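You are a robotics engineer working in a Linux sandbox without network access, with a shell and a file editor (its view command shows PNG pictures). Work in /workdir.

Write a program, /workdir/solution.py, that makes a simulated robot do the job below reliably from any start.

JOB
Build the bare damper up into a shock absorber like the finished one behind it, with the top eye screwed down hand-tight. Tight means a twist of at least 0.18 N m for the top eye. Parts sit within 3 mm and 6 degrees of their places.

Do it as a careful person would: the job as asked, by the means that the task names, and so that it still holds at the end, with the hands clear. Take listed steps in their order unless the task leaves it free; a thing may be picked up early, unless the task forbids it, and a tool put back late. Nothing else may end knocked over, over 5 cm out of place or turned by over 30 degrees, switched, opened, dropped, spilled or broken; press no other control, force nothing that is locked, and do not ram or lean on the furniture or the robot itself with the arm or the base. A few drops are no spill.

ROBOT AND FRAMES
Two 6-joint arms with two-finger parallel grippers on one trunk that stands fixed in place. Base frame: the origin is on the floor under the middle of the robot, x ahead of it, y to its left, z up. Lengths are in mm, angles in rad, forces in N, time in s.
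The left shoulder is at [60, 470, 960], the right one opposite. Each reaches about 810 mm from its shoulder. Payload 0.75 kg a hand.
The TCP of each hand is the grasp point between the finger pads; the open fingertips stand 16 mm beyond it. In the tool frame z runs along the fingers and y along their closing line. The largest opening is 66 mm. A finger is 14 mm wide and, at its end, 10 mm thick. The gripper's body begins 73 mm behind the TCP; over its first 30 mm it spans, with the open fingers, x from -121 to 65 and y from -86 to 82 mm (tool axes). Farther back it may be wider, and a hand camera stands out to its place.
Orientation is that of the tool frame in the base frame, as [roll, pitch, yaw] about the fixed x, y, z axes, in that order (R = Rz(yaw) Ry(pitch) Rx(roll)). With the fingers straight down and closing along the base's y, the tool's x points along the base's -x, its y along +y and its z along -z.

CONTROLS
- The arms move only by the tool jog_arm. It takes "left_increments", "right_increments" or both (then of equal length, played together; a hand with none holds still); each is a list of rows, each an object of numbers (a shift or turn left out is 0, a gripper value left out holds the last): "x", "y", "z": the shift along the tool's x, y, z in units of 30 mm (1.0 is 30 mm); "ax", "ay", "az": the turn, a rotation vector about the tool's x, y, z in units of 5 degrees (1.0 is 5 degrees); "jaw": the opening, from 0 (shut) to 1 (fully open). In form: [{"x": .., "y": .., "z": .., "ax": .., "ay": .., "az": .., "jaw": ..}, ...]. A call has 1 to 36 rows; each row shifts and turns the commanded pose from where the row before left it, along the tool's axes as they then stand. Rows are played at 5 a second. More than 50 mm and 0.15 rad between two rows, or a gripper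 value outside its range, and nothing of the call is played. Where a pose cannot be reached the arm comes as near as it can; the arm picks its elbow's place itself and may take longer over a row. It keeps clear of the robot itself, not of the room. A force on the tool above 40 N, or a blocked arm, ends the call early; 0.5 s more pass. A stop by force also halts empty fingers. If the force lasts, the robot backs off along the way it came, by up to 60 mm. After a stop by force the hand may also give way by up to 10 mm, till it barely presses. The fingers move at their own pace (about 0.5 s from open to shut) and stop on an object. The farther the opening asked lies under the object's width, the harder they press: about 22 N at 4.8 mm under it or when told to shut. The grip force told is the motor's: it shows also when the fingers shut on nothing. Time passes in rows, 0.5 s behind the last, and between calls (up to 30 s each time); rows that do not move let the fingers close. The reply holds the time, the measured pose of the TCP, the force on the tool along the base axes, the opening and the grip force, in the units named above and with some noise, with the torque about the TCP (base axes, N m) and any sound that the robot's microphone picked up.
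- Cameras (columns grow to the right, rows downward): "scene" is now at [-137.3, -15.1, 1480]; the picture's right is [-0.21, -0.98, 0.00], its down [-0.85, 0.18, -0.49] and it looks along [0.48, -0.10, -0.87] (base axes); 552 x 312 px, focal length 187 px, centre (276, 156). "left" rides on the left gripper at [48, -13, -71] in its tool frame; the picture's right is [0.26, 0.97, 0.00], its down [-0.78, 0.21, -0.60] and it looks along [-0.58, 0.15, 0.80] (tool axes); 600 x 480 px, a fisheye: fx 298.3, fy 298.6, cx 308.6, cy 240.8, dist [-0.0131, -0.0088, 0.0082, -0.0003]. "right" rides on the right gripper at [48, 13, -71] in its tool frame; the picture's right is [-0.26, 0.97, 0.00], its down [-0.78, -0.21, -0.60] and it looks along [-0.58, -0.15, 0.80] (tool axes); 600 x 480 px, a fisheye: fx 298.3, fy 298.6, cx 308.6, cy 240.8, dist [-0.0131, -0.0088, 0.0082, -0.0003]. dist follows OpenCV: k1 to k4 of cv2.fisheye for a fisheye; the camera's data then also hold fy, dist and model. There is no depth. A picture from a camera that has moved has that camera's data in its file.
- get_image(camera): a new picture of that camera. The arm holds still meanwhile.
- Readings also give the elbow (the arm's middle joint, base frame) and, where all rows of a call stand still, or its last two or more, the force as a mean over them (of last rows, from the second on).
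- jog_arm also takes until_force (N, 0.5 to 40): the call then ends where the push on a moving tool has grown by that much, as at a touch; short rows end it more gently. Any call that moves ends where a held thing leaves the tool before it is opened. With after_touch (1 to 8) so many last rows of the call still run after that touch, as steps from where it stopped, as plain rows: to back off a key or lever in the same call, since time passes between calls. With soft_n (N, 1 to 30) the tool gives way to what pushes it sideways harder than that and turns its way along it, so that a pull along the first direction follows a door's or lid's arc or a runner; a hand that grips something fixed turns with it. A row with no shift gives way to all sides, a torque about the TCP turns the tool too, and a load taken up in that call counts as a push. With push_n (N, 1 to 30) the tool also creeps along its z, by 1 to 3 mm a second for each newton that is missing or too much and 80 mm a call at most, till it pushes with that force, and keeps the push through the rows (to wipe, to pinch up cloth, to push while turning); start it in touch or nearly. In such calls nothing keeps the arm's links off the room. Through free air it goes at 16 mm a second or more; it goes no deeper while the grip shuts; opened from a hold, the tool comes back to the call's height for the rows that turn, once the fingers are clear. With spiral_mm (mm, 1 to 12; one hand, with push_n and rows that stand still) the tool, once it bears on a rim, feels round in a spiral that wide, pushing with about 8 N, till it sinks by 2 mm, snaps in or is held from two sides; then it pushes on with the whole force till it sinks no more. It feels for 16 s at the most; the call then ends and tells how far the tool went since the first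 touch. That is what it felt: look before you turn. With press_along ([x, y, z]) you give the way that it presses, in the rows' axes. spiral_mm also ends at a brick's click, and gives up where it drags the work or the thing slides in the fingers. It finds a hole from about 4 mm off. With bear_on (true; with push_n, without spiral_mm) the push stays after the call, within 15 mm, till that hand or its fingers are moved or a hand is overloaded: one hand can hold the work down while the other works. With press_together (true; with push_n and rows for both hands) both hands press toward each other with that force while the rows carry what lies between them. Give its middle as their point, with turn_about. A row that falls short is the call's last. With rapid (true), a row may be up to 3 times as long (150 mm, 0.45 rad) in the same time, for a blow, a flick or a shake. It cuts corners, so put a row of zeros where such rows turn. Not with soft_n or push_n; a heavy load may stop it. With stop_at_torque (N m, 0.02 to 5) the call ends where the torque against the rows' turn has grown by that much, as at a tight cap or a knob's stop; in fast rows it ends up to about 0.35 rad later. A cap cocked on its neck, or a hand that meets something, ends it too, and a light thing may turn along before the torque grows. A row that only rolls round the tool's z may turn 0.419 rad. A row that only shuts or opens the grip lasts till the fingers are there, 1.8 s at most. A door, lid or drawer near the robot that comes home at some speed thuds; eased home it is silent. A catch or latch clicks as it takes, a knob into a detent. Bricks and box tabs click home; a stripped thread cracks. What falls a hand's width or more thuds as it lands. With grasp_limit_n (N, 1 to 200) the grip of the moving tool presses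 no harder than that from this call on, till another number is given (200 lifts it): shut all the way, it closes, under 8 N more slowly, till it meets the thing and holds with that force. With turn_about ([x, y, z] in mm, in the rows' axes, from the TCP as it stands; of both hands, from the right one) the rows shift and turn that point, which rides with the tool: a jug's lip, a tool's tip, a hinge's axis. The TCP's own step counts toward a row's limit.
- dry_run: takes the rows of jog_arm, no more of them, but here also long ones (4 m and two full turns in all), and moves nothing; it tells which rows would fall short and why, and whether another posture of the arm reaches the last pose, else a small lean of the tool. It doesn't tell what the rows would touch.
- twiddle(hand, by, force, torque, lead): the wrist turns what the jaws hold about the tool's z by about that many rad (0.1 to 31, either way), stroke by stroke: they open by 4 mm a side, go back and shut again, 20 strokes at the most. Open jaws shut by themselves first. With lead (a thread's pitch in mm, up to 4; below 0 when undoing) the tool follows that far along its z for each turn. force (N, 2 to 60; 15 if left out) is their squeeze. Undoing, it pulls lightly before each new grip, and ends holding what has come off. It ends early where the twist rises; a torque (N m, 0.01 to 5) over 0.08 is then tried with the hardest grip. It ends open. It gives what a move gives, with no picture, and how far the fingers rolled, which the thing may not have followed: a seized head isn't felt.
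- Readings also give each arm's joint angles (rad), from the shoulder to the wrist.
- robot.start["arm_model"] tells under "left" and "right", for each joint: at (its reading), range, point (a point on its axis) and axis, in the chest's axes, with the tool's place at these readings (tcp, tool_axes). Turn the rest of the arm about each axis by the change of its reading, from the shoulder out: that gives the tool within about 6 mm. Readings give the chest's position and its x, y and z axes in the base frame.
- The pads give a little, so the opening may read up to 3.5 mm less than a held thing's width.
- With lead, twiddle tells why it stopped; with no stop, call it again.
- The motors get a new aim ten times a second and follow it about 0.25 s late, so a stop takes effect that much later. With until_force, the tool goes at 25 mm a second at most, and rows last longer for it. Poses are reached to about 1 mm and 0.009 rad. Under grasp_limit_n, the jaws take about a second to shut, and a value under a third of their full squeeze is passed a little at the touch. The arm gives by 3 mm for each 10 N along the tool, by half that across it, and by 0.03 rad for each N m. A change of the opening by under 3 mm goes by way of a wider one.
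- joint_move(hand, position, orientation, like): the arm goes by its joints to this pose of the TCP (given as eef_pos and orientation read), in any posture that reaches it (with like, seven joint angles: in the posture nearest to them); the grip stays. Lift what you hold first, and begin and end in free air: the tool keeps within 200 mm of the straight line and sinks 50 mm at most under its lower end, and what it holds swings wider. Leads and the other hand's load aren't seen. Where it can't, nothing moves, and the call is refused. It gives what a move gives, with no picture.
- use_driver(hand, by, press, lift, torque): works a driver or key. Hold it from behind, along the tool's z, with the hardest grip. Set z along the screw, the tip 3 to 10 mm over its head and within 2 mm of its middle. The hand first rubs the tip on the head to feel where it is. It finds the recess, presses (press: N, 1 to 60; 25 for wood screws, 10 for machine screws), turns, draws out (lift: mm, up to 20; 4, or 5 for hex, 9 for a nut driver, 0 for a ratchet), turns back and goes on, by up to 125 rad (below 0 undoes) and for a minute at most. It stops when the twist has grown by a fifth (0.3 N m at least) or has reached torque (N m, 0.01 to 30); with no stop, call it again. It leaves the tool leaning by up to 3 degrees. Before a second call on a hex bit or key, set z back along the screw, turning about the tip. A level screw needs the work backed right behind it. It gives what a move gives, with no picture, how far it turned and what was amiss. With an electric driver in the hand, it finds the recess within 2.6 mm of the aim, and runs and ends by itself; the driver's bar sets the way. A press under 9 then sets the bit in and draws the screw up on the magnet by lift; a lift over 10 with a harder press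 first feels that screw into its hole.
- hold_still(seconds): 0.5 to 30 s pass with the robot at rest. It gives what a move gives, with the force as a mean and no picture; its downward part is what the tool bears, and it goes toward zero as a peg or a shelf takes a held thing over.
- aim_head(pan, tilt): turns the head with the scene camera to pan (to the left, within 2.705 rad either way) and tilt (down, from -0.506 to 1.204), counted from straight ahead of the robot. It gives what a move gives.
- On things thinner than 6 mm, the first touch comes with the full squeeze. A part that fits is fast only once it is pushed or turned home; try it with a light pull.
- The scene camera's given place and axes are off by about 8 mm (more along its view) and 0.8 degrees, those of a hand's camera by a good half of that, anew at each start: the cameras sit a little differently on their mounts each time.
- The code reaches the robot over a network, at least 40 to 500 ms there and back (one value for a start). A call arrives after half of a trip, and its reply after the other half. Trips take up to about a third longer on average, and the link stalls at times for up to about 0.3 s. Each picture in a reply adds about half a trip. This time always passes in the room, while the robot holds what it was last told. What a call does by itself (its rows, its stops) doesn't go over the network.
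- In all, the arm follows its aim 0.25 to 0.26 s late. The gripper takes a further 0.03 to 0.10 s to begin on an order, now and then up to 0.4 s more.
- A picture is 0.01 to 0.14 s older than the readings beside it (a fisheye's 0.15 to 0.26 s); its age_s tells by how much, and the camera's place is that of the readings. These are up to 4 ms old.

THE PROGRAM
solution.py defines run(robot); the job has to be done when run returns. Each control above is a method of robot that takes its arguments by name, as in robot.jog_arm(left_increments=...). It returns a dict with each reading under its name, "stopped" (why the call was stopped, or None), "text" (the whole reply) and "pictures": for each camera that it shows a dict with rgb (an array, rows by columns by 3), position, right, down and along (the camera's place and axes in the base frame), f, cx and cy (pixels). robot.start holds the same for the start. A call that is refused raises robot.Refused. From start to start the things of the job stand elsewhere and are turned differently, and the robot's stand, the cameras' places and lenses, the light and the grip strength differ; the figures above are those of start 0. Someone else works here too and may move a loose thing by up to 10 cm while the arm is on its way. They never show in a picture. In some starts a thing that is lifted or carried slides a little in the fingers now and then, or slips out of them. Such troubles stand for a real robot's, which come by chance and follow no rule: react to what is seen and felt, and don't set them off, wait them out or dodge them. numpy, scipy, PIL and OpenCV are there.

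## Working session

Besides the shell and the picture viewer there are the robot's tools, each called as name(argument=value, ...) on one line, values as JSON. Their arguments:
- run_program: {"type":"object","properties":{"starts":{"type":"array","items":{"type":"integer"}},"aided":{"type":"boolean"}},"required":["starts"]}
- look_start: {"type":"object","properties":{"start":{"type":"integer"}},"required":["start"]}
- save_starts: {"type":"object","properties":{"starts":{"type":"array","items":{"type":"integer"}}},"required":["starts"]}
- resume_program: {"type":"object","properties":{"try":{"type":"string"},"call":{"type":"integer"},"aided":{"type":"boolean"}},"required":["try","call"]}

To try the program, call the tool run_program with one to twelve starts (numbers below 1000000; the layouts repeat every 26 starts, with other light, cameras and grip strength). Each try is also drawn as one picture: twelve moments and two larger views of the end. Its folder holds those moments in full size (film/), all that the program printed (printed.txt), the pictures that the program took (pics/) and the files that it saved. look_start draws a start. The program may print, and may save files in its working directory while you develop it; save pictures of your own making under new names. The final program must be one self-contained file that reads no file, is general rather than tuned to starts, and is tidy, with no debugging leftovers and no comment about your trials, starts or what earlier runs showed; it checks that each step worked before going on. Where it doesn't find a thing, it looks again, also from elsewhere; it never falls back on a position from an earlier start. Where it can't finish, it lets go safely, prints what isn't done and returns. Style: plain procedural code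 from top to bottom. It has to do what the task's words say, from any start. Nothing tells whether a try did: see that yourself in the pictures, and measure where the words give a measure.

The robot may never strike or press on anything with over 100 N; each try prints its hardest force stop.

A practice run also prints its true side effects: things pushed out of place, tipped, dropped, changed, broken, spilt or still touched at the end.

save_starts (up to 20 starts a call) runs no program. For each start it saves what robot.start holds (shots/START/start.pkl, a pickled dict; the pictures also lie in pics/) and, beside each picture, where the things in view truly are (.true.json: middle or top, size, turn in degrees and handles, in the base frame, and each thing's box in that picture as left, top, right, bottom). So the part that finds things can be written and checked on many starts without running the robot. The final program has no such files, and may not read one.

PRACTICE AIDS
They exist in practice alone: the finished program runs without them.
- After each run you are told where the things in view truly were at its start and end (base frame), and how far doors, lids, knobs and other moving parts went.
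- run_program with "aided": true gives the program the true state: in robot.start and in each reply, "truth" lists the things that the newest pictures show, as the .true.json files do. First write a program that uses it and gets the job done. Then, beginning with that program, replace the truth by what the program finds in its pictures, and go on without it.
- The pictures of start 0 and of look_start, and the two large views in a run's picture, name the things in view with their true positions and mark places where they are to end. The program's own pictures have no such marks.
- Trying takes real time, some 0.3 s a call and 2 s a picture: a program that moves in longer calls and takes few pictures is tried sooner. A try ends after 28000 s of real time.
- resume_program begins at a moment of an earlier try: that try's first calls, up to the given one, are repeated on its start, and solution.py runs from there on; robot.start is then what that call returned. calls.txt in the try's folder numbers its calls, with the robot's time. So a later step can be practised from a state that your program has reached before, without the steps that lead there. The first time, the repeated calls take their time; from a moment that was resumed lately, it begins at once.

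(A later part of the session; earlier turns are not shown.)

```bash
cd /workdir; grep -v "truth\|head: spring\|candidate\|picture" runs/046_start12/log.txt | sed -n '/plan spring/,$p' | cut -c1-150
```

```text
234.8 === plan spring 4.22 right 40.00 44.61
234.8   route right 975 49.14
243.5 close look spring [ 1.79  0.32  0.95  0.    0.   -7.49] 0.70
247.3 came down to -6.51
247.3 close look spring [0.23 0.18 0.51 0.   0.   3.77] 0.69
251.2 came down to -10.40
253.7 came down to -3.83
254.9 gripped spring 48.70 26.20
254.9   route right 1075 43.48
266.8 in hand spring [ 0.17 -0.28  1.34  0.14  0.29  1.57] [55.28  0.2  75.09] 0.58 48.70
266.8 damper right 0.00 [0. 0. 0. 0. 0. 0.]
266.8 TRIAL old
270.3     down foot [ -0.31  -0.5  183.23] tip [-0.1   0.03] F [-0.57  2.11  0.2 ]
272.7     down foot [ -1.8    0.95 159.45] tip [-0.44  0.48] F [ 0.62 -1.97 -0.2 ]
275.1     down foot [ -1.91   0.2  135.73] tip [-0.46  0.49] F [ 1.06 -0.75  1.2 ]
277.6     down foot [ -1.66  -0.57 111.56] tip [-0.39  0.32] F [ 0.35 -2.03 -0.5 ]
280.0     down foot [-1.75  0.07 88.13] tip [-0.41  0.63] F [-0.28  0.06 -0.7 ]
282.4     down foot [-2.75 -0.02 65.04] tip [-0.63  0.39] F [ 0.53 -0.25  0.3 ]
284.4     down foot [-1.39  0.64 53.27] tip [-0.31  0.41] F [-0.88 -2.28  5.9 ]
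295.1 in hand spring [-0.72  0.61 -0.84  0.29  0.53  5.51] [55.12 -0.1  76.31] 0.57 48.20
295.1 damper right 0.00 [0. 0. 0. 0. 0. 0.]
295.1 TRIAL new
298.5     down foot [  0.04  -0.26 184.84] tip [-0.17  0.18] F [0.16 0.11 0.1 ]
300.9     down foot [ -0.44   0.94 162.69] tip [-0.26  0.26] F [0.05 0.28 0.3 ]
303.1     down foot [ -0.57  -0.25 140.16] tip [-0.29  0.25] F [0.05 0.64 1.2 ]
305.6     down foot [ -0.63   0.85 117.2 ] tip [-0.3   0.49] F [-0.57  1.19  0.4 ]
308.0     down foot [ 0.05  1.83 94.95] tip [-0.13  0.55] F [-0.23  0.69  0.6 ]
310.4     down foot [-0.92 -0.67 72.74] tip [-0.35  0.36] F [-0.92  0.45  0.1 ]
312.8     down foot [ 0.26  0.33 53.97] tip [-0.29  0.49] F [-1.23  0.73  4.1 ]
321.9   route right 1050 33.33
324.0 in hand spring [-0.01  0.03  0.06  0.09 -0.01  1.13] [55.06 -0.12 76.27] 0.57 48.20
324.0 damper right 0.00 [0. 0. 0. 0. 0. 0.]
324.0 TRIAL new
327.7     down foot [ -1.44  -0.13 183.12] tip [-0.25  0.35] F [-1.03 -2.73 -0.1 ]
330.1     down foot [ -2.17   1.99 161.91] tip [-0.42  0.64] F [-0.44  0.91  1.1 ]
332.5     down foot [  0.46   0.24 139.02] tip [-0.24  0.4 ] F [ 0.13 -0.39  0.5 ]
335.0     down foot [ -0.46   1.06 116.42] tip [-0.44  0.58] F [0.51 0.32 1.2 ]
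337.4     down foot [ 1.01 -0.91 92.87] tip [-0.1   0.23] F [ 0.58 -3.76 -0.4 ]
339.8     down foot [-0.04  0.16 69.63] tip [-0.33  0.31] F [ 0.25 -1.14  1.9 ]
342.0     down foot [ 1.13  0.99 53.93] tip [-0.06  0.62] F [-1.35 -0.85  6.3 ]
352.7 in hand spring [ 0.18 -0.05  0.03  0.01 -0.14  0.7 ] [55.18 -0.16 76.13] 0.60 48.20
352.7 damper right 0.00 [0. 0. 0. 0. 0. 0.]
352.7 TRIAL old
355.7     down foot [ -0.05  -0.14 188.67] tip [-0.24  0.22] F [-0.87  0.63  0.4 ]
357.9     down foot [  0.48  -0.09 166.76] tip [-0.11  0.43] F [-0.28  1.01  0.4 ]
360.3     down foot [  0.37   1.37 143.24] tip [-0.13  0.59] F [ 0.49 -3.01  0.  ]
362.8     down foot [ -0.03   1.64 120.79] tip [-0.22  0.47] F [ 1.07  2.8  -0.7 ]
365.2     down foot [-0.86  1.84 98.82] tip [-0.4   0.53] F [-0.59 -0.37 -0.1 ]
367.6     down foot [ 0.74  1.64 76.15] tip [-0.24  0.52] F [-0.35 -0.57  0.2 ]
370.0     down foot [ 1.62  1.22 54.6 ] tip [0.18 0.24] F [-1.73 -1.93  0.3 ]
379.0   route right 1050 33.79
380.9 in hand spring [ 2.3  -0.72  0.   -0.43 -1.41 -1.55] [57.03 -0.65 74.65] 0.57 48.20
380.9 damper right 0.00 [0. 0. 0. 0. 0. 0.]
380.9 TRIAL old
384.4     down foot [  2.49  -0.61 187.38] tip [0.01 0.37] F [ 0.34  0.21 -0.2 ]
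386.8     down foot [  1.07   0.52 166.02] tip [-0.1   0.49] F [0.72 0.55 1.2 ]
389.2     down foot [  0.57   0.89 144.28] tip [-0.21  0.42] F [-1.1   0.27 -0.9 ]
391.6     down foot [  1.82   0.38 122.92] tip [-0.13  0.6 ] F [-0.2   1.28  0.9 ]
394.1     down foot [  0.24   1.01 100.87] tip [-0.27  0.57] F [-0.39  1.99  0.1 ]
396.5     down foot [ 1.14  2.15 79.39] tip [-0.28  0.59] F [ 0.16 -0.26 -0.1 ]
398.9     down foot [ 1.42  1.23 58.21] tip [0.24 0.36] F [-1.06 -0.76  1.5 ]
400.7     down foot [ 1.2   1.34 53.99] tip [0.19 0.51] F [-1.67 -2.07  5.6 ]
411.6 in hand spring [ 1.05 -1.1  -6.26 -0.7  -0.72  2.05] [62.16 -0.19 78.52] 0.57 48.30
411.6 damper right 0.00 [0. 0. 0. 0. 0. 0.]
411.6 TRIAL new
414.7     down foot [  1.62   0.55 183.59] tip [-0.09  0.46] F [-1.07 -1.71 -0.1 ]
417.1     down foot [  1.55   1.07 162.09] tip [-0.1   0.58] F [-0.34  1.32  0.4 ]
419.5     down foot [  0.15   0.76 139.38] tip [-0.2   0.69] F [ 0.86 -0.06  0.5 ]
421.9     down foot [ -0.25  -0.78 116.2 ] tip [-0.28  0.51] F [ 0.25  0.16 -0.2 ]
424.4     down foot [-0.76  1.   94.66] tip [-0.39  0.69] F [ 0.66 -0.3  -0.5 ]
426.8     down foot [-1.8   1.15 72.47] tip [-0.4  0.6] F [-0.63  1.96  0.6 ]
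429.2     down foot [ 2.81  4.16 64.12] tip [0.99 1.11] F [-3.16  1.36 11.5 ]
436.8 in hand spring [ 1.84 -0.42  2.69 -0.15 -0.97  0.62] [61.75 -0.74 75.3 ] 0.43 48.40
436.8     felt foot [ 0.68  3.04 63.53] tip [-0.21  0.34] F [-0.47 -4.25 15.3 ]
440.1     down foot [ 2.26  3.64 63.49] tip [1.17 1.01] F [-1.47  1.34 12.5 ]
447.8 in hand spring [ 1.16 -0.36  2.91 -0.16 -0.68  3.43] [60.68 -0.99 72.34] 0.41 48.40
447.8     felt foot [-0.25  3.75 63.94] tip [-0.13  0.64] F [-1.21 -2.09 13.3 ]
457.4   route right 1050 33.41
459.4 in hand spring [ 0.22 -0.03  0.02 -0.03  0.06 -1.7 ] [60.81 -1.09 72.2 ] 0.58 48.40
459.4 damper right 0.00 [0. 0. 0. 0. 0. 0.]
459.4 TRIAL new
462.8     down foot [ -1.29   0.16 195.6 ] tip [-0.24  0.47] F [ 0.32 -0.74 -0.8 ]
465.3     down foot [ -2.     1.92 175.03] tip [-0.41  0.51] F [-0.79 -1.41  0.8 ]
467.9     down foot [ -0.22  -0.42 153.94] tip [-0.31  0.58] F [ 0.13 -2.14 -0.5 ]
470.4     down foot [  0.09   0.52 133.28] tip [-0.23  0.57] F [-0.91 -1.96 -0.2 ]
472.8     down foot [  0.47  -0.17 111.23] tip [-0.14  0.62] F [ 0.13 -2.86 -0.3 ]
475.2     down foot [ 0.12 -0.01 88.77] tip [-0.21  0.33] F [ 0.45 -2.79 -0.1 ]
477.6     down foot [-0.64  0.38 67.31] tip [-0.39  0.4 ] F [-0.78 -0.26  0.6 ]
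479.8     down foot [-0.47  0.71 53.18] tip [-0.34  0.6 ] F [-1.44 -1.27  3.9 ]
490.1 in hand spring [ 0.32 -0.25 -0.01 -0.16 -0.21 -0.63] [61.12 -1.05 71.93] 0.57 48.40
490.1 damper right 0.00 [0. 0. 0. 0. 0. 0.]
490.1 TRIAL old
493.7     down foot [ -0.4    0.82 188.82] tip [-0.32  0.84] F [ 0.53 -0.25  1.8 ]
496.1     down foot [ -1.02   1.11 167.28] tip [-0.45  0.6 ] F [0.08 0.78 0.3 ]
498.5     down foot [  0.13  -0.54 145.29] tip [-0.16  0.28] F [ 0.32 -1.72 -0.2 ]
500.9     down foot [ -1.05  -1.5  121.32] tip [-0.43  0.13] F [ 0.02 -6.55 -2.5 ]
503.4     down foot [-0.29  0.43 99.85] tip [-0.23  0.47] F [-0.42  0.07  0.5 ]
505.8     down foot [-0.62  1.5  78.75] tip [-0.29  0.62] F [0.4  1.87 0.9 ]
508.2     down foot [ 0.84  3.68 64.16] tip [0.42 0.83] F [-1.43 -5.13  8.  ]
515.9 in hand spring [ 2.42 -1.49  0.34 -1.02 -1.58  3.44] [62.97 -1.03 69.75] 0.39 48.40
515.9     felt foot [ 0.71  3.43 64.22] tip [-1.04  0.74] F [ 0.23 -3.85 11.1 ]
519.2     down foot [ 3.54  4.06 63.99] tip [0.92 0.93] F [-0.44 -3.8  12.8 ]
526.8 in hand spring [ 3.19 -1.9   4.56 -1.15 -2.14 -1.67] [62.39 -1.25 63.9 ] 0.36 48.40
526.8     felt foot [ 0.76  3.5  63.65] tip [-1.72  0.36] F [-0.32  2.8  12.4 ]
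536.0   route right 1050 37.82
538.4 in hand spring [ 0.13  0.01  0.02  0.05  0.08 -0.36] [62.44 -1.33 63.82] 0.54 48.40
538.4 damper right 0.00 [0. 0. 0. 0. 0. 0.]
538.4 TRIAL old
542.1     down foot [ -0.45   0.79 194.  ] tip [-0.47  0.49] F [ 0.72  0.55 -0.4 ]
544.6     down foot [ -0.21   0.49 173.43] tip [-0.29  0.61] F [0.38 0.93 1.  ]
547.0     down foot [  0.3    1.36 154.06] tip [-0.15  0.73] F [0.66 0.64 0.4 ]
549.4     down foot [ -0.35  -0.94 132.96] tip [-0.32  0.55] F [-0.38 -2.6  -0.2 ]
551.8     down foot [ -0.15   1.82 112.52] tip [-0.24  0.78] F [0.06 0.28 0.5 ]
554.2     down foot [-1.59  0.06 89.97] tip [-0.33  0.1 ] F [ 0.99 -7.58 -0.5 ]
556.6     down foot [-1.45  1.18 70.02] tip [-0.54  0.61] F [-0.4  -1.58 -0.1 ]
559.0     down foot [ 0.8   3.81 63.98] tip [0.92 0.57] F [ -2.3  -10.64  12.5 ]
566.7 in hand spring [ 1.51 -0.87  4.98 -0.49 -0.88  0.99] [59.98 -1.35 59.15] 0.40 48.40
566.7     felt foot [-0.3   2.96 63.5 ] tip [-0.54  0.47] F [-2.35 -3.39 13.9 ]
570.1     down foot [ 0.91  3.3  63.71] tip [0.9  0.54] F [-0.69 -7.39 11.4 ]
577.7 in hand spring [ 1.52 -0.88  4.51 -0.32 -0.88 -3.6 ] [57.79 -1.39 54.84] 0.39 48.40
577.7     felt foot [ 0.04  3.55 63.95] tip [-0.27  0.39] F [-1.43  3.23 12.6 ]
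588.4 in hand spring [ 0.07  0.14 -0.02  0.08  0.09 -0.96] [57.79 -1.55 54.86] 0.57 48.40
588.4 damper right 0.00 [0. 0. 0. 0. 0. 0.]
588.4 TRIAL new
591.9     down foot [ -4.11   1.43 191.91] tip [-0.58  0.39] F [ 0.01 -3.55 -1.3 ]
594.3     down foot [ -2.58   1.   172.67] tip [-0.42  0.66] F [-0.57 -1.32 -0.5 ]
596.9     down foot [  0.42   0.34 154.03] tip [-0.24  0.69] F [ 0.25 -0.92 -0.4 ]
599.4     down foot [ -0.09  -0.79 133.59] tip [-0.34  0.21] F [ 0.48 -4.27 -0.5 ]
601.8     down foot [ -0.14   1.02 113.49] tip [-0.33  0.7 ] F [-0.4   0.58 -0.1 ]
604.2     down foot [-0.59 -0.55 93.7 ] tip [-0.44  0.47] F [ 0.63 -4.2   0.8 ]
606.6     down foot [-0.26  0.49 73.77] tip [-0.32  0.62] F [ 0.59 -2.04  0.1 ]
609.0     down foot [-0.65 -0.77 53.82] tip [-0.39  0.32] F [ 0.24 -7.35  2.  ]
619.3   route right 1075 47.96
631.0 in hand spring [-0.2  -0.29 -0.07 -0.1   0.21 -0.01] [57.83 -1.2  54.93] 0.68 48.40
638.2   route right 900 35.30
```

```bash
cd /workdir; ls runs/046_start0/film runs/046_start0; tail -5 runs/046_start0/calls.txt
```

```text
runs/046_start0:
calls.txt
film
film.png
log.txt
pics
printed.txt
solution.py

runs/046_start0/film:
00_0s.png
01_32s.png
02_59s.png
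03_90s.png
04_111s.png
05_145s.png
06_185s.png
07_232s.png
08_289s.png
09_359s.png
10_446s.png
11_535s.png
170 524.7 s jog_arm
171 530.7 s jog_arm
172 532.2 s jog_arm
173 533.6 s jog_arm
174 535.1 s jog_arm
```

View /workdir/runs/046_start0/film.png

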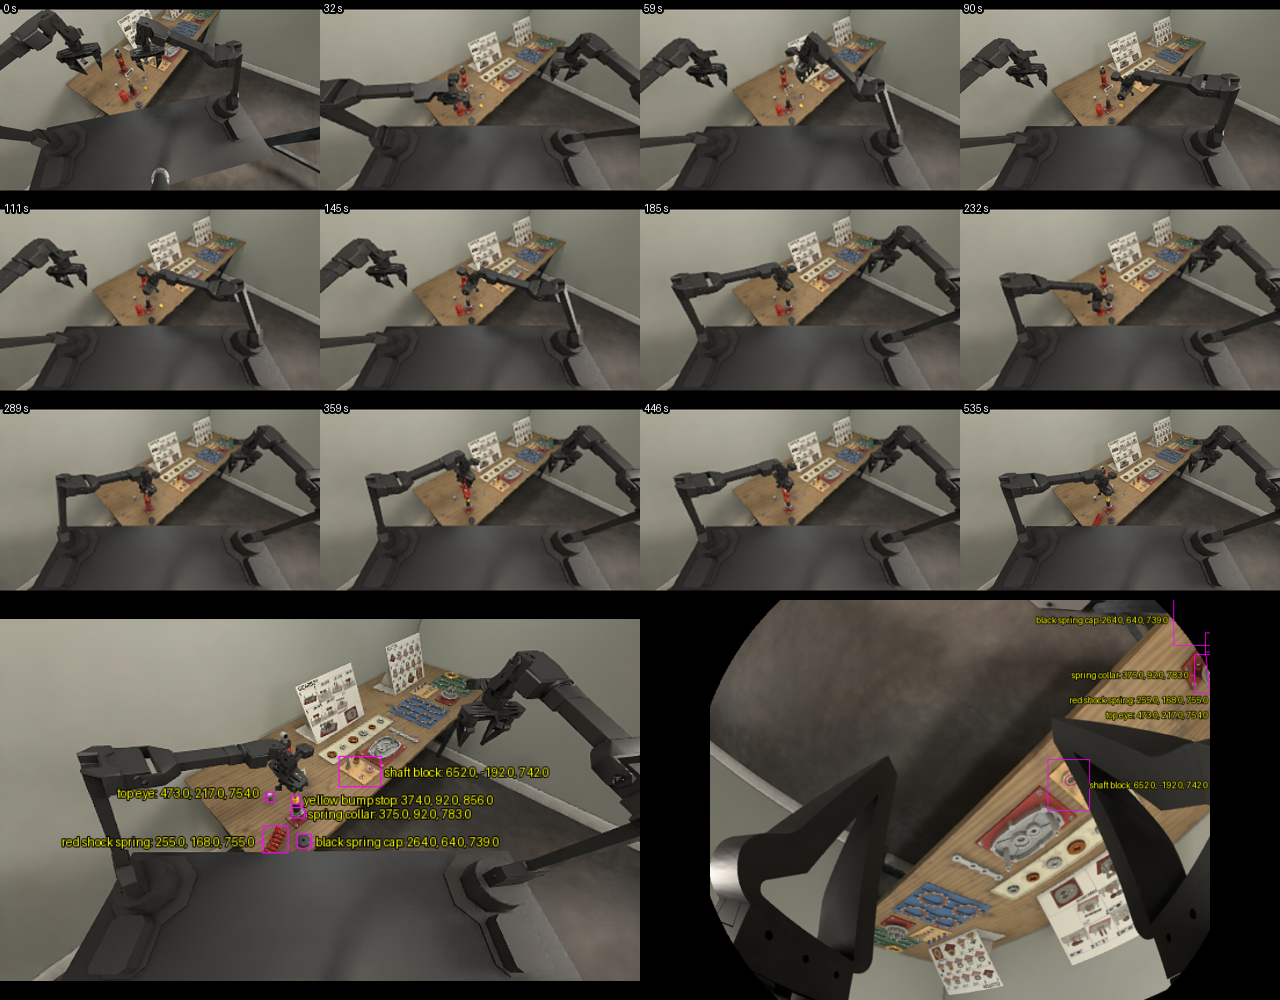

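```bash
cd /workdir; ls; ls src; wc -l src/*.py
```

```text
__pycache__
dev
pics
runs
shots
solution.py
src
start0
a_geom.py
b.sh
b_see.py
c_find.py
d_move.py
e_start.py
f_work.py
fin.py
g_screw.py
h_run.py
mk.sh
p_eye.py
p_eye2.py
p_eye3.py
p_flip.py
p_flip2.py
p_grip.py
p_ins.py
p_lib.py
p_miss.py
p_mot.py
p_near.py
p_res.py
p_run.py
p_scr.py
p_sh.py
p_slid.py
p_spr.py
p_top.py
z_dbg.py
   153 src/a_geom.py
   403 src/b_see.py
   134 src/c_find.py
   342 src/d_move.py
    74 src/e_start.py
   452 src/f_work.py
    24 src/fin.py
   117 src/g_screw.py
    31 src/h_run.py
    39 src/p_eye.py
    15 src/p_eye2.py
    66 src/p_eye3.py
    40 src/p_flip.py
    38 src/p_flip2.py
    28 src/p_grip.py
    19 src/p_ins.py
     3 src/p_lib.py
    60 src/p_miss.py
    15 src/p_mot.py
    60 src/p_near.py
    10 src/p_res.py
    16 src/p_run.py
    25 src/p_scr.py
    17 src/p_sh.py
    17 src/p_slid.py
    47 src/p_spr.py
    49 src/p_top.py
    35 src/z_dbg.py
  2329 total
```

```bash
cd /workdir/src; cat d_move.py
```

```text
# ---------------------------------------------------------------- keeping the hand clear

def box_points(xs, ys, zs):
    ticks = [np.linspace(low, high, int(abs(high - low) / 13) + 2) for low, high in (xs, ys, zs)]
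    return np.stack(np.meshgrid(*ticks), -1).reshape(-1, 3)


FINGER_BULK = np.vstack([box_points((-4, 10), (0, 9), (3, 16)), box_points((-10, 17), (0, 18), (-20, -10)),
                         box_points((-22, 30), (3, 27), (-71, -35))])
HAND_BULK = np.vstack([box_points((-14, 22), (-77, 77), (-84, -71)), box_points((-28, 28), (-77, 77), (-96, -85)),
                       box_points((-37, -24), (-15, 15), (-90, -82)), box_points((-106, -24), (-24, 24), (-135, -91)),
                       box_points((-117, -107), (-24, 24), (-120, -104)),
                       box_points((-37, 22), (-37, 37), (-220, -103))])
CAMERA_BULK = np.vstack([box_points((28, 45), (6, 20), (-88, -78)), box_points((46, 66), (0, 25), (-90, -66))])
FOREARM_RADIUS = 25


def forearm(hand, joints):
    """Points on the line from the elbow to the wrist."""
    foot, links = arm_ends(hand, now.errors[hand])[0], chain(joints + now.errors[hand][:6])
    return carry(foot, np.linspace(links[2][:3, 3], links[3][:3, 3], 15))


def bulk(hand, gap):
    return np.vstack([*on_fingers(FINGER_BULK, gap), HAND_BULK, CAMERA_BULK * [1, SIDE[hand], 1]])


def clearance(points, things):
    """The least distance of these points from the cylinders and from the robot's deck."""
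    aside = np.linalg.norm(points[:, None, :2] - things[:, :2], axis=2) - things[:, 2]
    above = points[:, 2:] - things[:, 3]
    return min(np.maximum(aside, above).min(), np.maximum(points[:, 0] - DECK_EDGE, points[:, 2] - DECK_TOP).min())


def within_reach(hand, tool):
    """The pose, drawn in toward the shoulder as far as the arm needs."""
    inward = unit((shoulder(hand) - tool[:3, 3]) * [1, 1, 0])
    for distance in range(0, 400, 5):
        joints = joints_for(hand, pose(distance * inward) @ tool)
        if joints[1] < JOINT_HIGH[1] and min(joints[2], joints[2] + now.errors[hand][2]) > JOINT_LOW[2]:
            break
    return pose(distance * inward) @ tool


def leaned(hand, tool, pivot):
    """The pose, leaned outward about pivot by up to 4 degrees where the arm would be all but straight."""
    axis = np.cross(unit((pivot - shoulder(hand)) * [1, 1, 0]), Z)
    for lean in np.linspace(0, 0.07, 15):
        result = pose(pivot, turn(lean * axis)) @ pose(-pivot) @ tool
        if joints_for(hand, result)[2] + min(now.errors[hand][2], 0) > 0.45:
            break
    return result


# ---------------------------------------------------------------- moving

# How far the command must be ahead of each joint to turn it backward or forward, against friction and weight.
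LEADS = np.array([[-0.0055, -0.036, -0.016, -0.003, -0.003, -0.005], [0.0055, -0.01, -0.001, 0.003, 0.003, 0.005]])
SAG = LEADS.mean(0)


def opening(hand):
    return now.reading[hand + "_gripper_width"]


def holds(hand, name):
    low, high = PARTS[name].widths
    return low < opening(hand) < high


def held_frame(hand):
    return tool_pose(hand) @ now.held.pose


def row(twist=np.zeros(6)):
    values = np.r_[twist[:3] / 30, np.degrees(twist[3:]) / 5]
    return dict(zip(("x", "y", "z", "ax", "ay", "az"), map(float, values)))


def jog(hand, rows, **options):
    """Play rows. True if they all ran; if not, the robot's command starts anew from where the arm is."""
    for first in range(0, len(rows), 36):
        now.reading = now.robot.jog_arm(**{hand + "_increments": rows[first:first + 36]}, **options)
        ran = not now.reading["stopped"] and not any("out of reach" in key for key in now.reading)
        if not ran:
            now.command[hand], now.adrift[hand] = read_joints(hand), True
            note("  jog", hand, options, now.reading["stopped"], extras(now.reading))  # DBG
        if now.held and not holds(hand, now.held.name):
            name, now.last_seen[now.held.name], now.held = now.held.name, held_frame(hand)[:3, 3], None
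            raise Lost(name, hand)
        if not ran:
            return False
    return True


def anchor(hand):
    """Rows only shift the robot's command, so after a stop or a push it is set outright, in free air."""
    tool = pose(shoulder(hand)) @ chain(now.command[hand])[-1]
    try:
        now.reading = now.robot.joint_move(hand=hand, position=tool[:3, 3].tolist(),
                                           orientation=Rotation.from_matrix(tool[:3, :3]).as_euler("xyz").tolist(),
                                           like=list(now.reading[hand + "_joint angles"]))
        now.adrift[hand] = False
    except now.robot.Refused as refusal:
        print("The command is left as it stands:", refusal)


def follow(hand, postures, pace, gap=None, **options):
    """Command the arm through these joint postures, by at most pace mm a row; near the end set the fingers to gap."""
    frames = [chain(now.command[hand])[-1]]
    for start, end in zip([now.command[hand], *postures], postures):
        length = np.linalg.norm(chain(end)[-1][:3, 3] - chain(start)[-1][:3, 3])
        swing = np.abs(end - start)[:5].sum() + abs(end[5] - start[5])
        count = int(max(length / pace, swing / 0.14)) + 1
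        frames += [chain(joints)[-1] for joints in np.linspace(start, end, count + 1)[1:]]
    rows = [row(twist_of(inverse(start) @ end)) for start, end in zip(frames, frames[1:])] + [row()]
    if gap is not None:
        rows[-4:][0]["jaw"] = min(gap / 66, 1.0)
    now.command[hand] = postures[-1]
    return jog(hand, rows, **options)


def straight(hand, start, end):
    """Joint postures along the straight way between two poses."""
    swing = twist_of(inverse(start) @ end)[3:]
    count = int(np.linalg.norm(end[:3, 3] - start[:3, 3]) / 20) + 1
    return [joints_for(hand, within_reach(hand, pose(start[:3, 3] + share * (end[:3, 3] - start[:3, 3]),
                                                     start[:3, :3] @ turn(share * swing))))
            for share in np.linspace(0, 1, count + 1)[1:]]


def glide(hand, target, pace=5, free=True, **options):
    """Go straight to a pose nearby.

    The joints stick, so each is commanded ahead by the lead that it needed when it last turned that way freely.
    """
    leads, start = now.leads[hand], read_joints(hand)
    lead, stuck_at, way, postures = now.command[hand] - start, start, np.zeros(6, int), []
    for joints in straight(hand, tool_pose(hand), target):
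        moving = np.abs(joints - stuck_at) > 0.0025
        way = np.where(moving, joints > stuck_at, way)
        lead, last_lead = np.where(moving, leads[way, range(6)], lead), lead
        postures += [stuck_at + lead] * bool(np.abs(lead - last_lead).max() > 0.005) + [joints + lead]
        stuck_at = np.where(moving, joints, stuck_at)
    at_rest = np.r_[joints[0] + leads[:, 0].mean(), postures[-1][1:]]
    ran = follow(hand, postures + [at_rest], pace, **options)
    if ran and free and not now.adrift[hand]:
        usual, telling = LEADS[way, range(6)], (joints - start) * (2 * way - 1) > [0.004] + [0.012] * 5
        needed = np.clip(postures[-1] - read_joints(hand), usual - 0.012, usual + 0.012)
        leads[way, range(6)] += telling * 0.5 * (needed - leads[way, range(6)])
    if VERBOSE: note("  glide", hand, np.r_[tool_pose(hand)[:3, 3] - target[:3, 3], twist_of(tool_pose(hand) @ inverse(target))[3:]] * DEG, now.reading[hand + "_contact_force"], ((joints - start) * 1000).round().astype(int), ((read_joints(hand) - joints) * 1000).round().astype(int))  # DBG
    return ran


def upward(hand, tool, height):
    """Joint postures from a pose straight up. The wrist stays as it is where it cannot keep the tool's lean."""
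    postures = [joints_for(hand, within_reach(hand, tool))]
    for joints in straight(hand, tool, raised(tool, height)):
        if not JOINT_LOW[4] < joints[4] < JOINT_HIGH[4] or np.abs(joints - postures[-1])[3:].max() > 0.5:
            joints[3:] = postures[-1][3:]
        postures.append(joints)
    return postures


def route(hand, goal):
    """Joint postures that lead up, across over everything, and down to goal."""
    start, things, points = tool_pose(hand), pillars(), bulk(hand, 66)[::2]
    if now.held:
        points = np.vstack([points, carry(now.held.pose, ends(now.held.name))])
    best = (-np.inf, None)
    for level in range(int(TABLE) + 145, 1150, 25):
        rise = upward(hand, start, max(level - start[2, 3], 0))[1:]
        fall = upward(hand, goal, max(level - goal[2, 3], 20))[::-1]
        swept = [carry(tool_pose(hand, joints), points) for joints in np.linspace(rise[-1], fall[0], 16)]
        room = min(min(clearance(cloud, things), cloud[:, 2].min() - TABLE) for cloud in swept)
        if room > best[0]:
            best = (room, rise + fall)
        if room > 30:
            break
    note("  route", hand, level, best[0])  # DBG
    return [joints + SAG for joints in best[1]]


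def travel(hand, goal, gap=None):
    """Bring the hand to goal from above, with the other hand parked."""
    for other in SIDE:
        if other != hand:
            park(other)
    now.parked[hand] = False
    for tries_left in (2, 1, 0):
        if follow(hand, route(hand, goal), 25 if now.held else 35, gap):
            break
        if not tries_left or now.reading["stopped"] and not now.held:
            raise Blocked(hand)
    if now.adrift[hand]:
        anchor(hand)


def come_down(hand, target, **options):
    """Glide down to a pose, and see that nothing holds the hand up."""
    glide(hand, target, **options)
    note("came down to", tool_pose(hand)[2, 3] - target[2, 3])  # DBG
    if tool_pose(hand)[2, 3] > target[2, 3] + 8:
        raise Blocked(hand)


def rest_pose(hand):
    """High up in front of the hand's own shoulder."""
    return pose(shoulder(hand) + [270, 40 * SIDE[hand], 140], leaning(0, 0))


def park(hand):
    if not now.parked[hand]:
        now.parked[hand] = any(follow(hand, route(hand, rest_pose(hand)), 40, 66) for _ in range(3))


def set_fingers(hand, gap):
    jog(hand, [dict(row(), jaw=min(gap / 66, 1.0)), row()])


def viewpoint(hand, target, slant, distance, swing=0.0):
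    """A free pose from which the hand's camera sees target, looking down at slant from the vertical."""
    heading = bearing(target - shoulder(hand))
    options = []
    for extra in (0, 0.4, -0.4, 0.8, -0.8, 1.3, -1.3):
        for lift in (0, 40, 80, 140):
            for tilt in (slant - 0.3, slant - 0.5, 0):
                eye = target - distance * leaning(slant, heading + swing + extra)[:, 2] + lift * Z
                axes = leaning(tilt, heading + swing + extra)
                tool = within_reach(hand, pose(eye - axes @ now.mount[hand][:3, 3], axes))
                room = clearance(carry(tool, bulk(hand, 66)), pillars())
                blind = hidden(screens(), target[None], eye).any() and room_at(target) > 0
                trouble = 20 * max(0.05 - slack(hand, tool), 0) + max(35 - room, 0) / 5 + blind
                options.append((trouble + abs(extra) / 2 + lift / 150 + abs(slant - 0.3 - tilt), tool))
                if options[-1][0] < 0.01:
                    return tool
    return min(options, key=lambda option: option[0])[1]


# ---------------------------------------------------------------- choosing a grip

TILTS = np.radians([0, 12, 22, 32, 40])
ALL_ROUND = np.radians(np.arange(0, 360, 12))
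WORK_AREA = 320  # farther from the damper other things may stand, so the hand rather stays high there
IMPOSSIBLE = 1000  # the awkwardness of a pose that is out of reach or not clear of the things


def holding_pose(name, place, tilt, heading):
    """The tool pose that holds a part which stands at place."""
    axes = leaning(tilt, heading)
    pad, lowest = axes @ PARTS[name].pad, axes @ [8, 0, 15.7]
    return pose(place - [pad[0], pad[1], lowest[2]] + PARTS[name].tips * Z, axes)


def grip_gap(name):
    """How wide the fingers open around a part."""
    return min(PARTS[name].widths[1] + 20, 66)


def awkwardness(hand, tool, rise, gap, things):
    """How bad a pose is that the hand comes down to from rise above it; one where it was held up before is bad."""
    leeway = min(slack(hand, tool), slack(hand, raised(tool, rise)))
    if leeway < -0.05:
        return 2 * IMPOSSIBLE
    points, joints = carry(tool, bulk(hand, gap)), joints_for(hand, tool)
    room = min(clearance(points, things), clearance(forearm(hand, joints), things) - FOREARM_RADIUS,
               carry(tool, np.vstack([HAND_BULK, CAMERA_BULK]))[:, 2].min() - TABLE)
    strayed = (np.linalg.norm(points[:, :2] - now.damper[:2, 3], axis=1) * (points[:, 2] < TABLE + 105)).max()
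    stretch = max(0.95 - joints_for(hand, raised(tool, rise))[2], 0)
    bumps = sum(np.linalg.norm(bump[:2, 3] - tool[:2, 3]) < 30 and np.trace(bump[:3, :3].T @ tool[:3, :3]) > 2.6
                for bump in now.bumps)
    return (IMPOSSIBLE * (leeway < 0 or room < 3) + (max(22 - room, 0) / 7) ** 2 + 6 * max(0.25 - leeway, 0)
            + 4 * stretch + max(strayed - WORK_AREA, 0) / 20 + 0.5 * abs(joints[3]) + 0.15 * abs(joints[5])
            + 30 * bumps)


def least_awkward(hand, tools, rise, gap, things):
    return min(((awkwardness(hand, tool, rise, gap, things), tool) for tool in tools), key=lambda pair: pair[0])


def pick_pose(hand, name, frame, tilt):
    """The best way for this hand to take a part at frame with this tilt, as (awkwardness, tool pose)."""
    def best_of(headings):
        tools = [holding_pose(name, frame[:3, 3], tilt, bearing(frame[:, 0]) + heading) for heading in headings]
        return least_awkward(hand, tools, 45, grip_gap(name), pillars(name))

    if name != "top eye":
        return best_of(ALL_ROUND)
    on_flats, on_rounds = best_of((0, np.pi)), best_of((np.pi / 2, -np.pi / 2))
    return on_flats if on_flats[0] < on_rounds[0] + 0.7 else (on_rounds[0] + 0.7, on_rounds[1])


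def hover_pose(hand, name, tilt):
    """The best way for this hand to hold a part over the rod with this tilt, as (awkwardness, tool pose)."""
    place = now.damper[:3, 3] + (ROD_TIP + 20) * Z
    outward = bearing(place - shoulder(hand))
    tools = [holding_pose(name, place, tilt, outward + swing) for swing in (0, 0.4, -0.4, 0.8, -0.8, 1.3, -1.3)]
    drop = ROD_TIP + 20 - max(PARTS[name].seat, ROD_TIP - 90 - PARTS[name].tips)
    cost, tool = least_awkward(hand, [raised(tool, -drop) for tool in tools], drop, grip_gap(name),
                               pillars(name)[4 + len(now.fitted):])
    return cost, raised(tool, drop)


def setting_pose(hand, name, grip, rest, frames):
    """The best way to leave a part, held at grip, with this rest in one of these frames: (awkwardness, tool pose)."""
    things = pillars(name)
    free = [frame for frame in frames if clearance(carry(frame @ rest, ends(name)), things) > 8]
    return least_awkward(hand, [frame @ rest @ inverse(grip) for frame in free or frames], 45, grip_gap(name), things)


def cheapest(plans):
    return min(plans, key=lambda plan: plan.cost)


def fitting_plan(name):
    """The best hand, tilt and tool pose for taking a standing part and putting it on with the same grip."""
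    plans = []
    for hand in SIDE:
        for tilt in TILTS:
            taking, tool = pick_pose(hand, name, now.loose[name], tilt)
            cost = taking + hover_pose(hand, name, tilt)[0] + 2 * tilt + 0.3 * now.parked[hand]
            plans.append(SimpleNamespace(cost=cost, hand=hand, tilt=tilt, tool=tool))
    return cheapest(plans)


def lying_grips(name, leans, skews=(0,)):
    """Tool poses across a lying part, counted from its frame; the tips lean toward its foot, either way round."""
    ways = [leaning(side * lean, skew + (side < 0) * np.pi) for lean in leans for skew in skews for side in (1, -1)]
    height = max(carry(now.rest[name], PARTS[name].height / 2 * Z)[2], 11)
    return [pose(height * Z - axes @ FINGER_END, axes) for axes in ways]


def moving_plans(name, starts, grips, rest, frames):
    """For a part lying at each of starts, the best hand and grip for leaving it with this rest in one of frames."""
    things = pillars(name)
    ways = [(hand, grip, setting_pose(hand, name, inverse(grip) @ now.rest[name], rest, frames)[0])
            for hand in SIDE for grip in grips]
    return [cheapest(SimpleNamespace(cost=awkwardness(hand, start @ grip, 45, grip_gap(name), things) + leaving,
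                                     hand=hand, start=start, tool=start @ grip) for hand, grip, leaving in ways)
            for start in starts]
```

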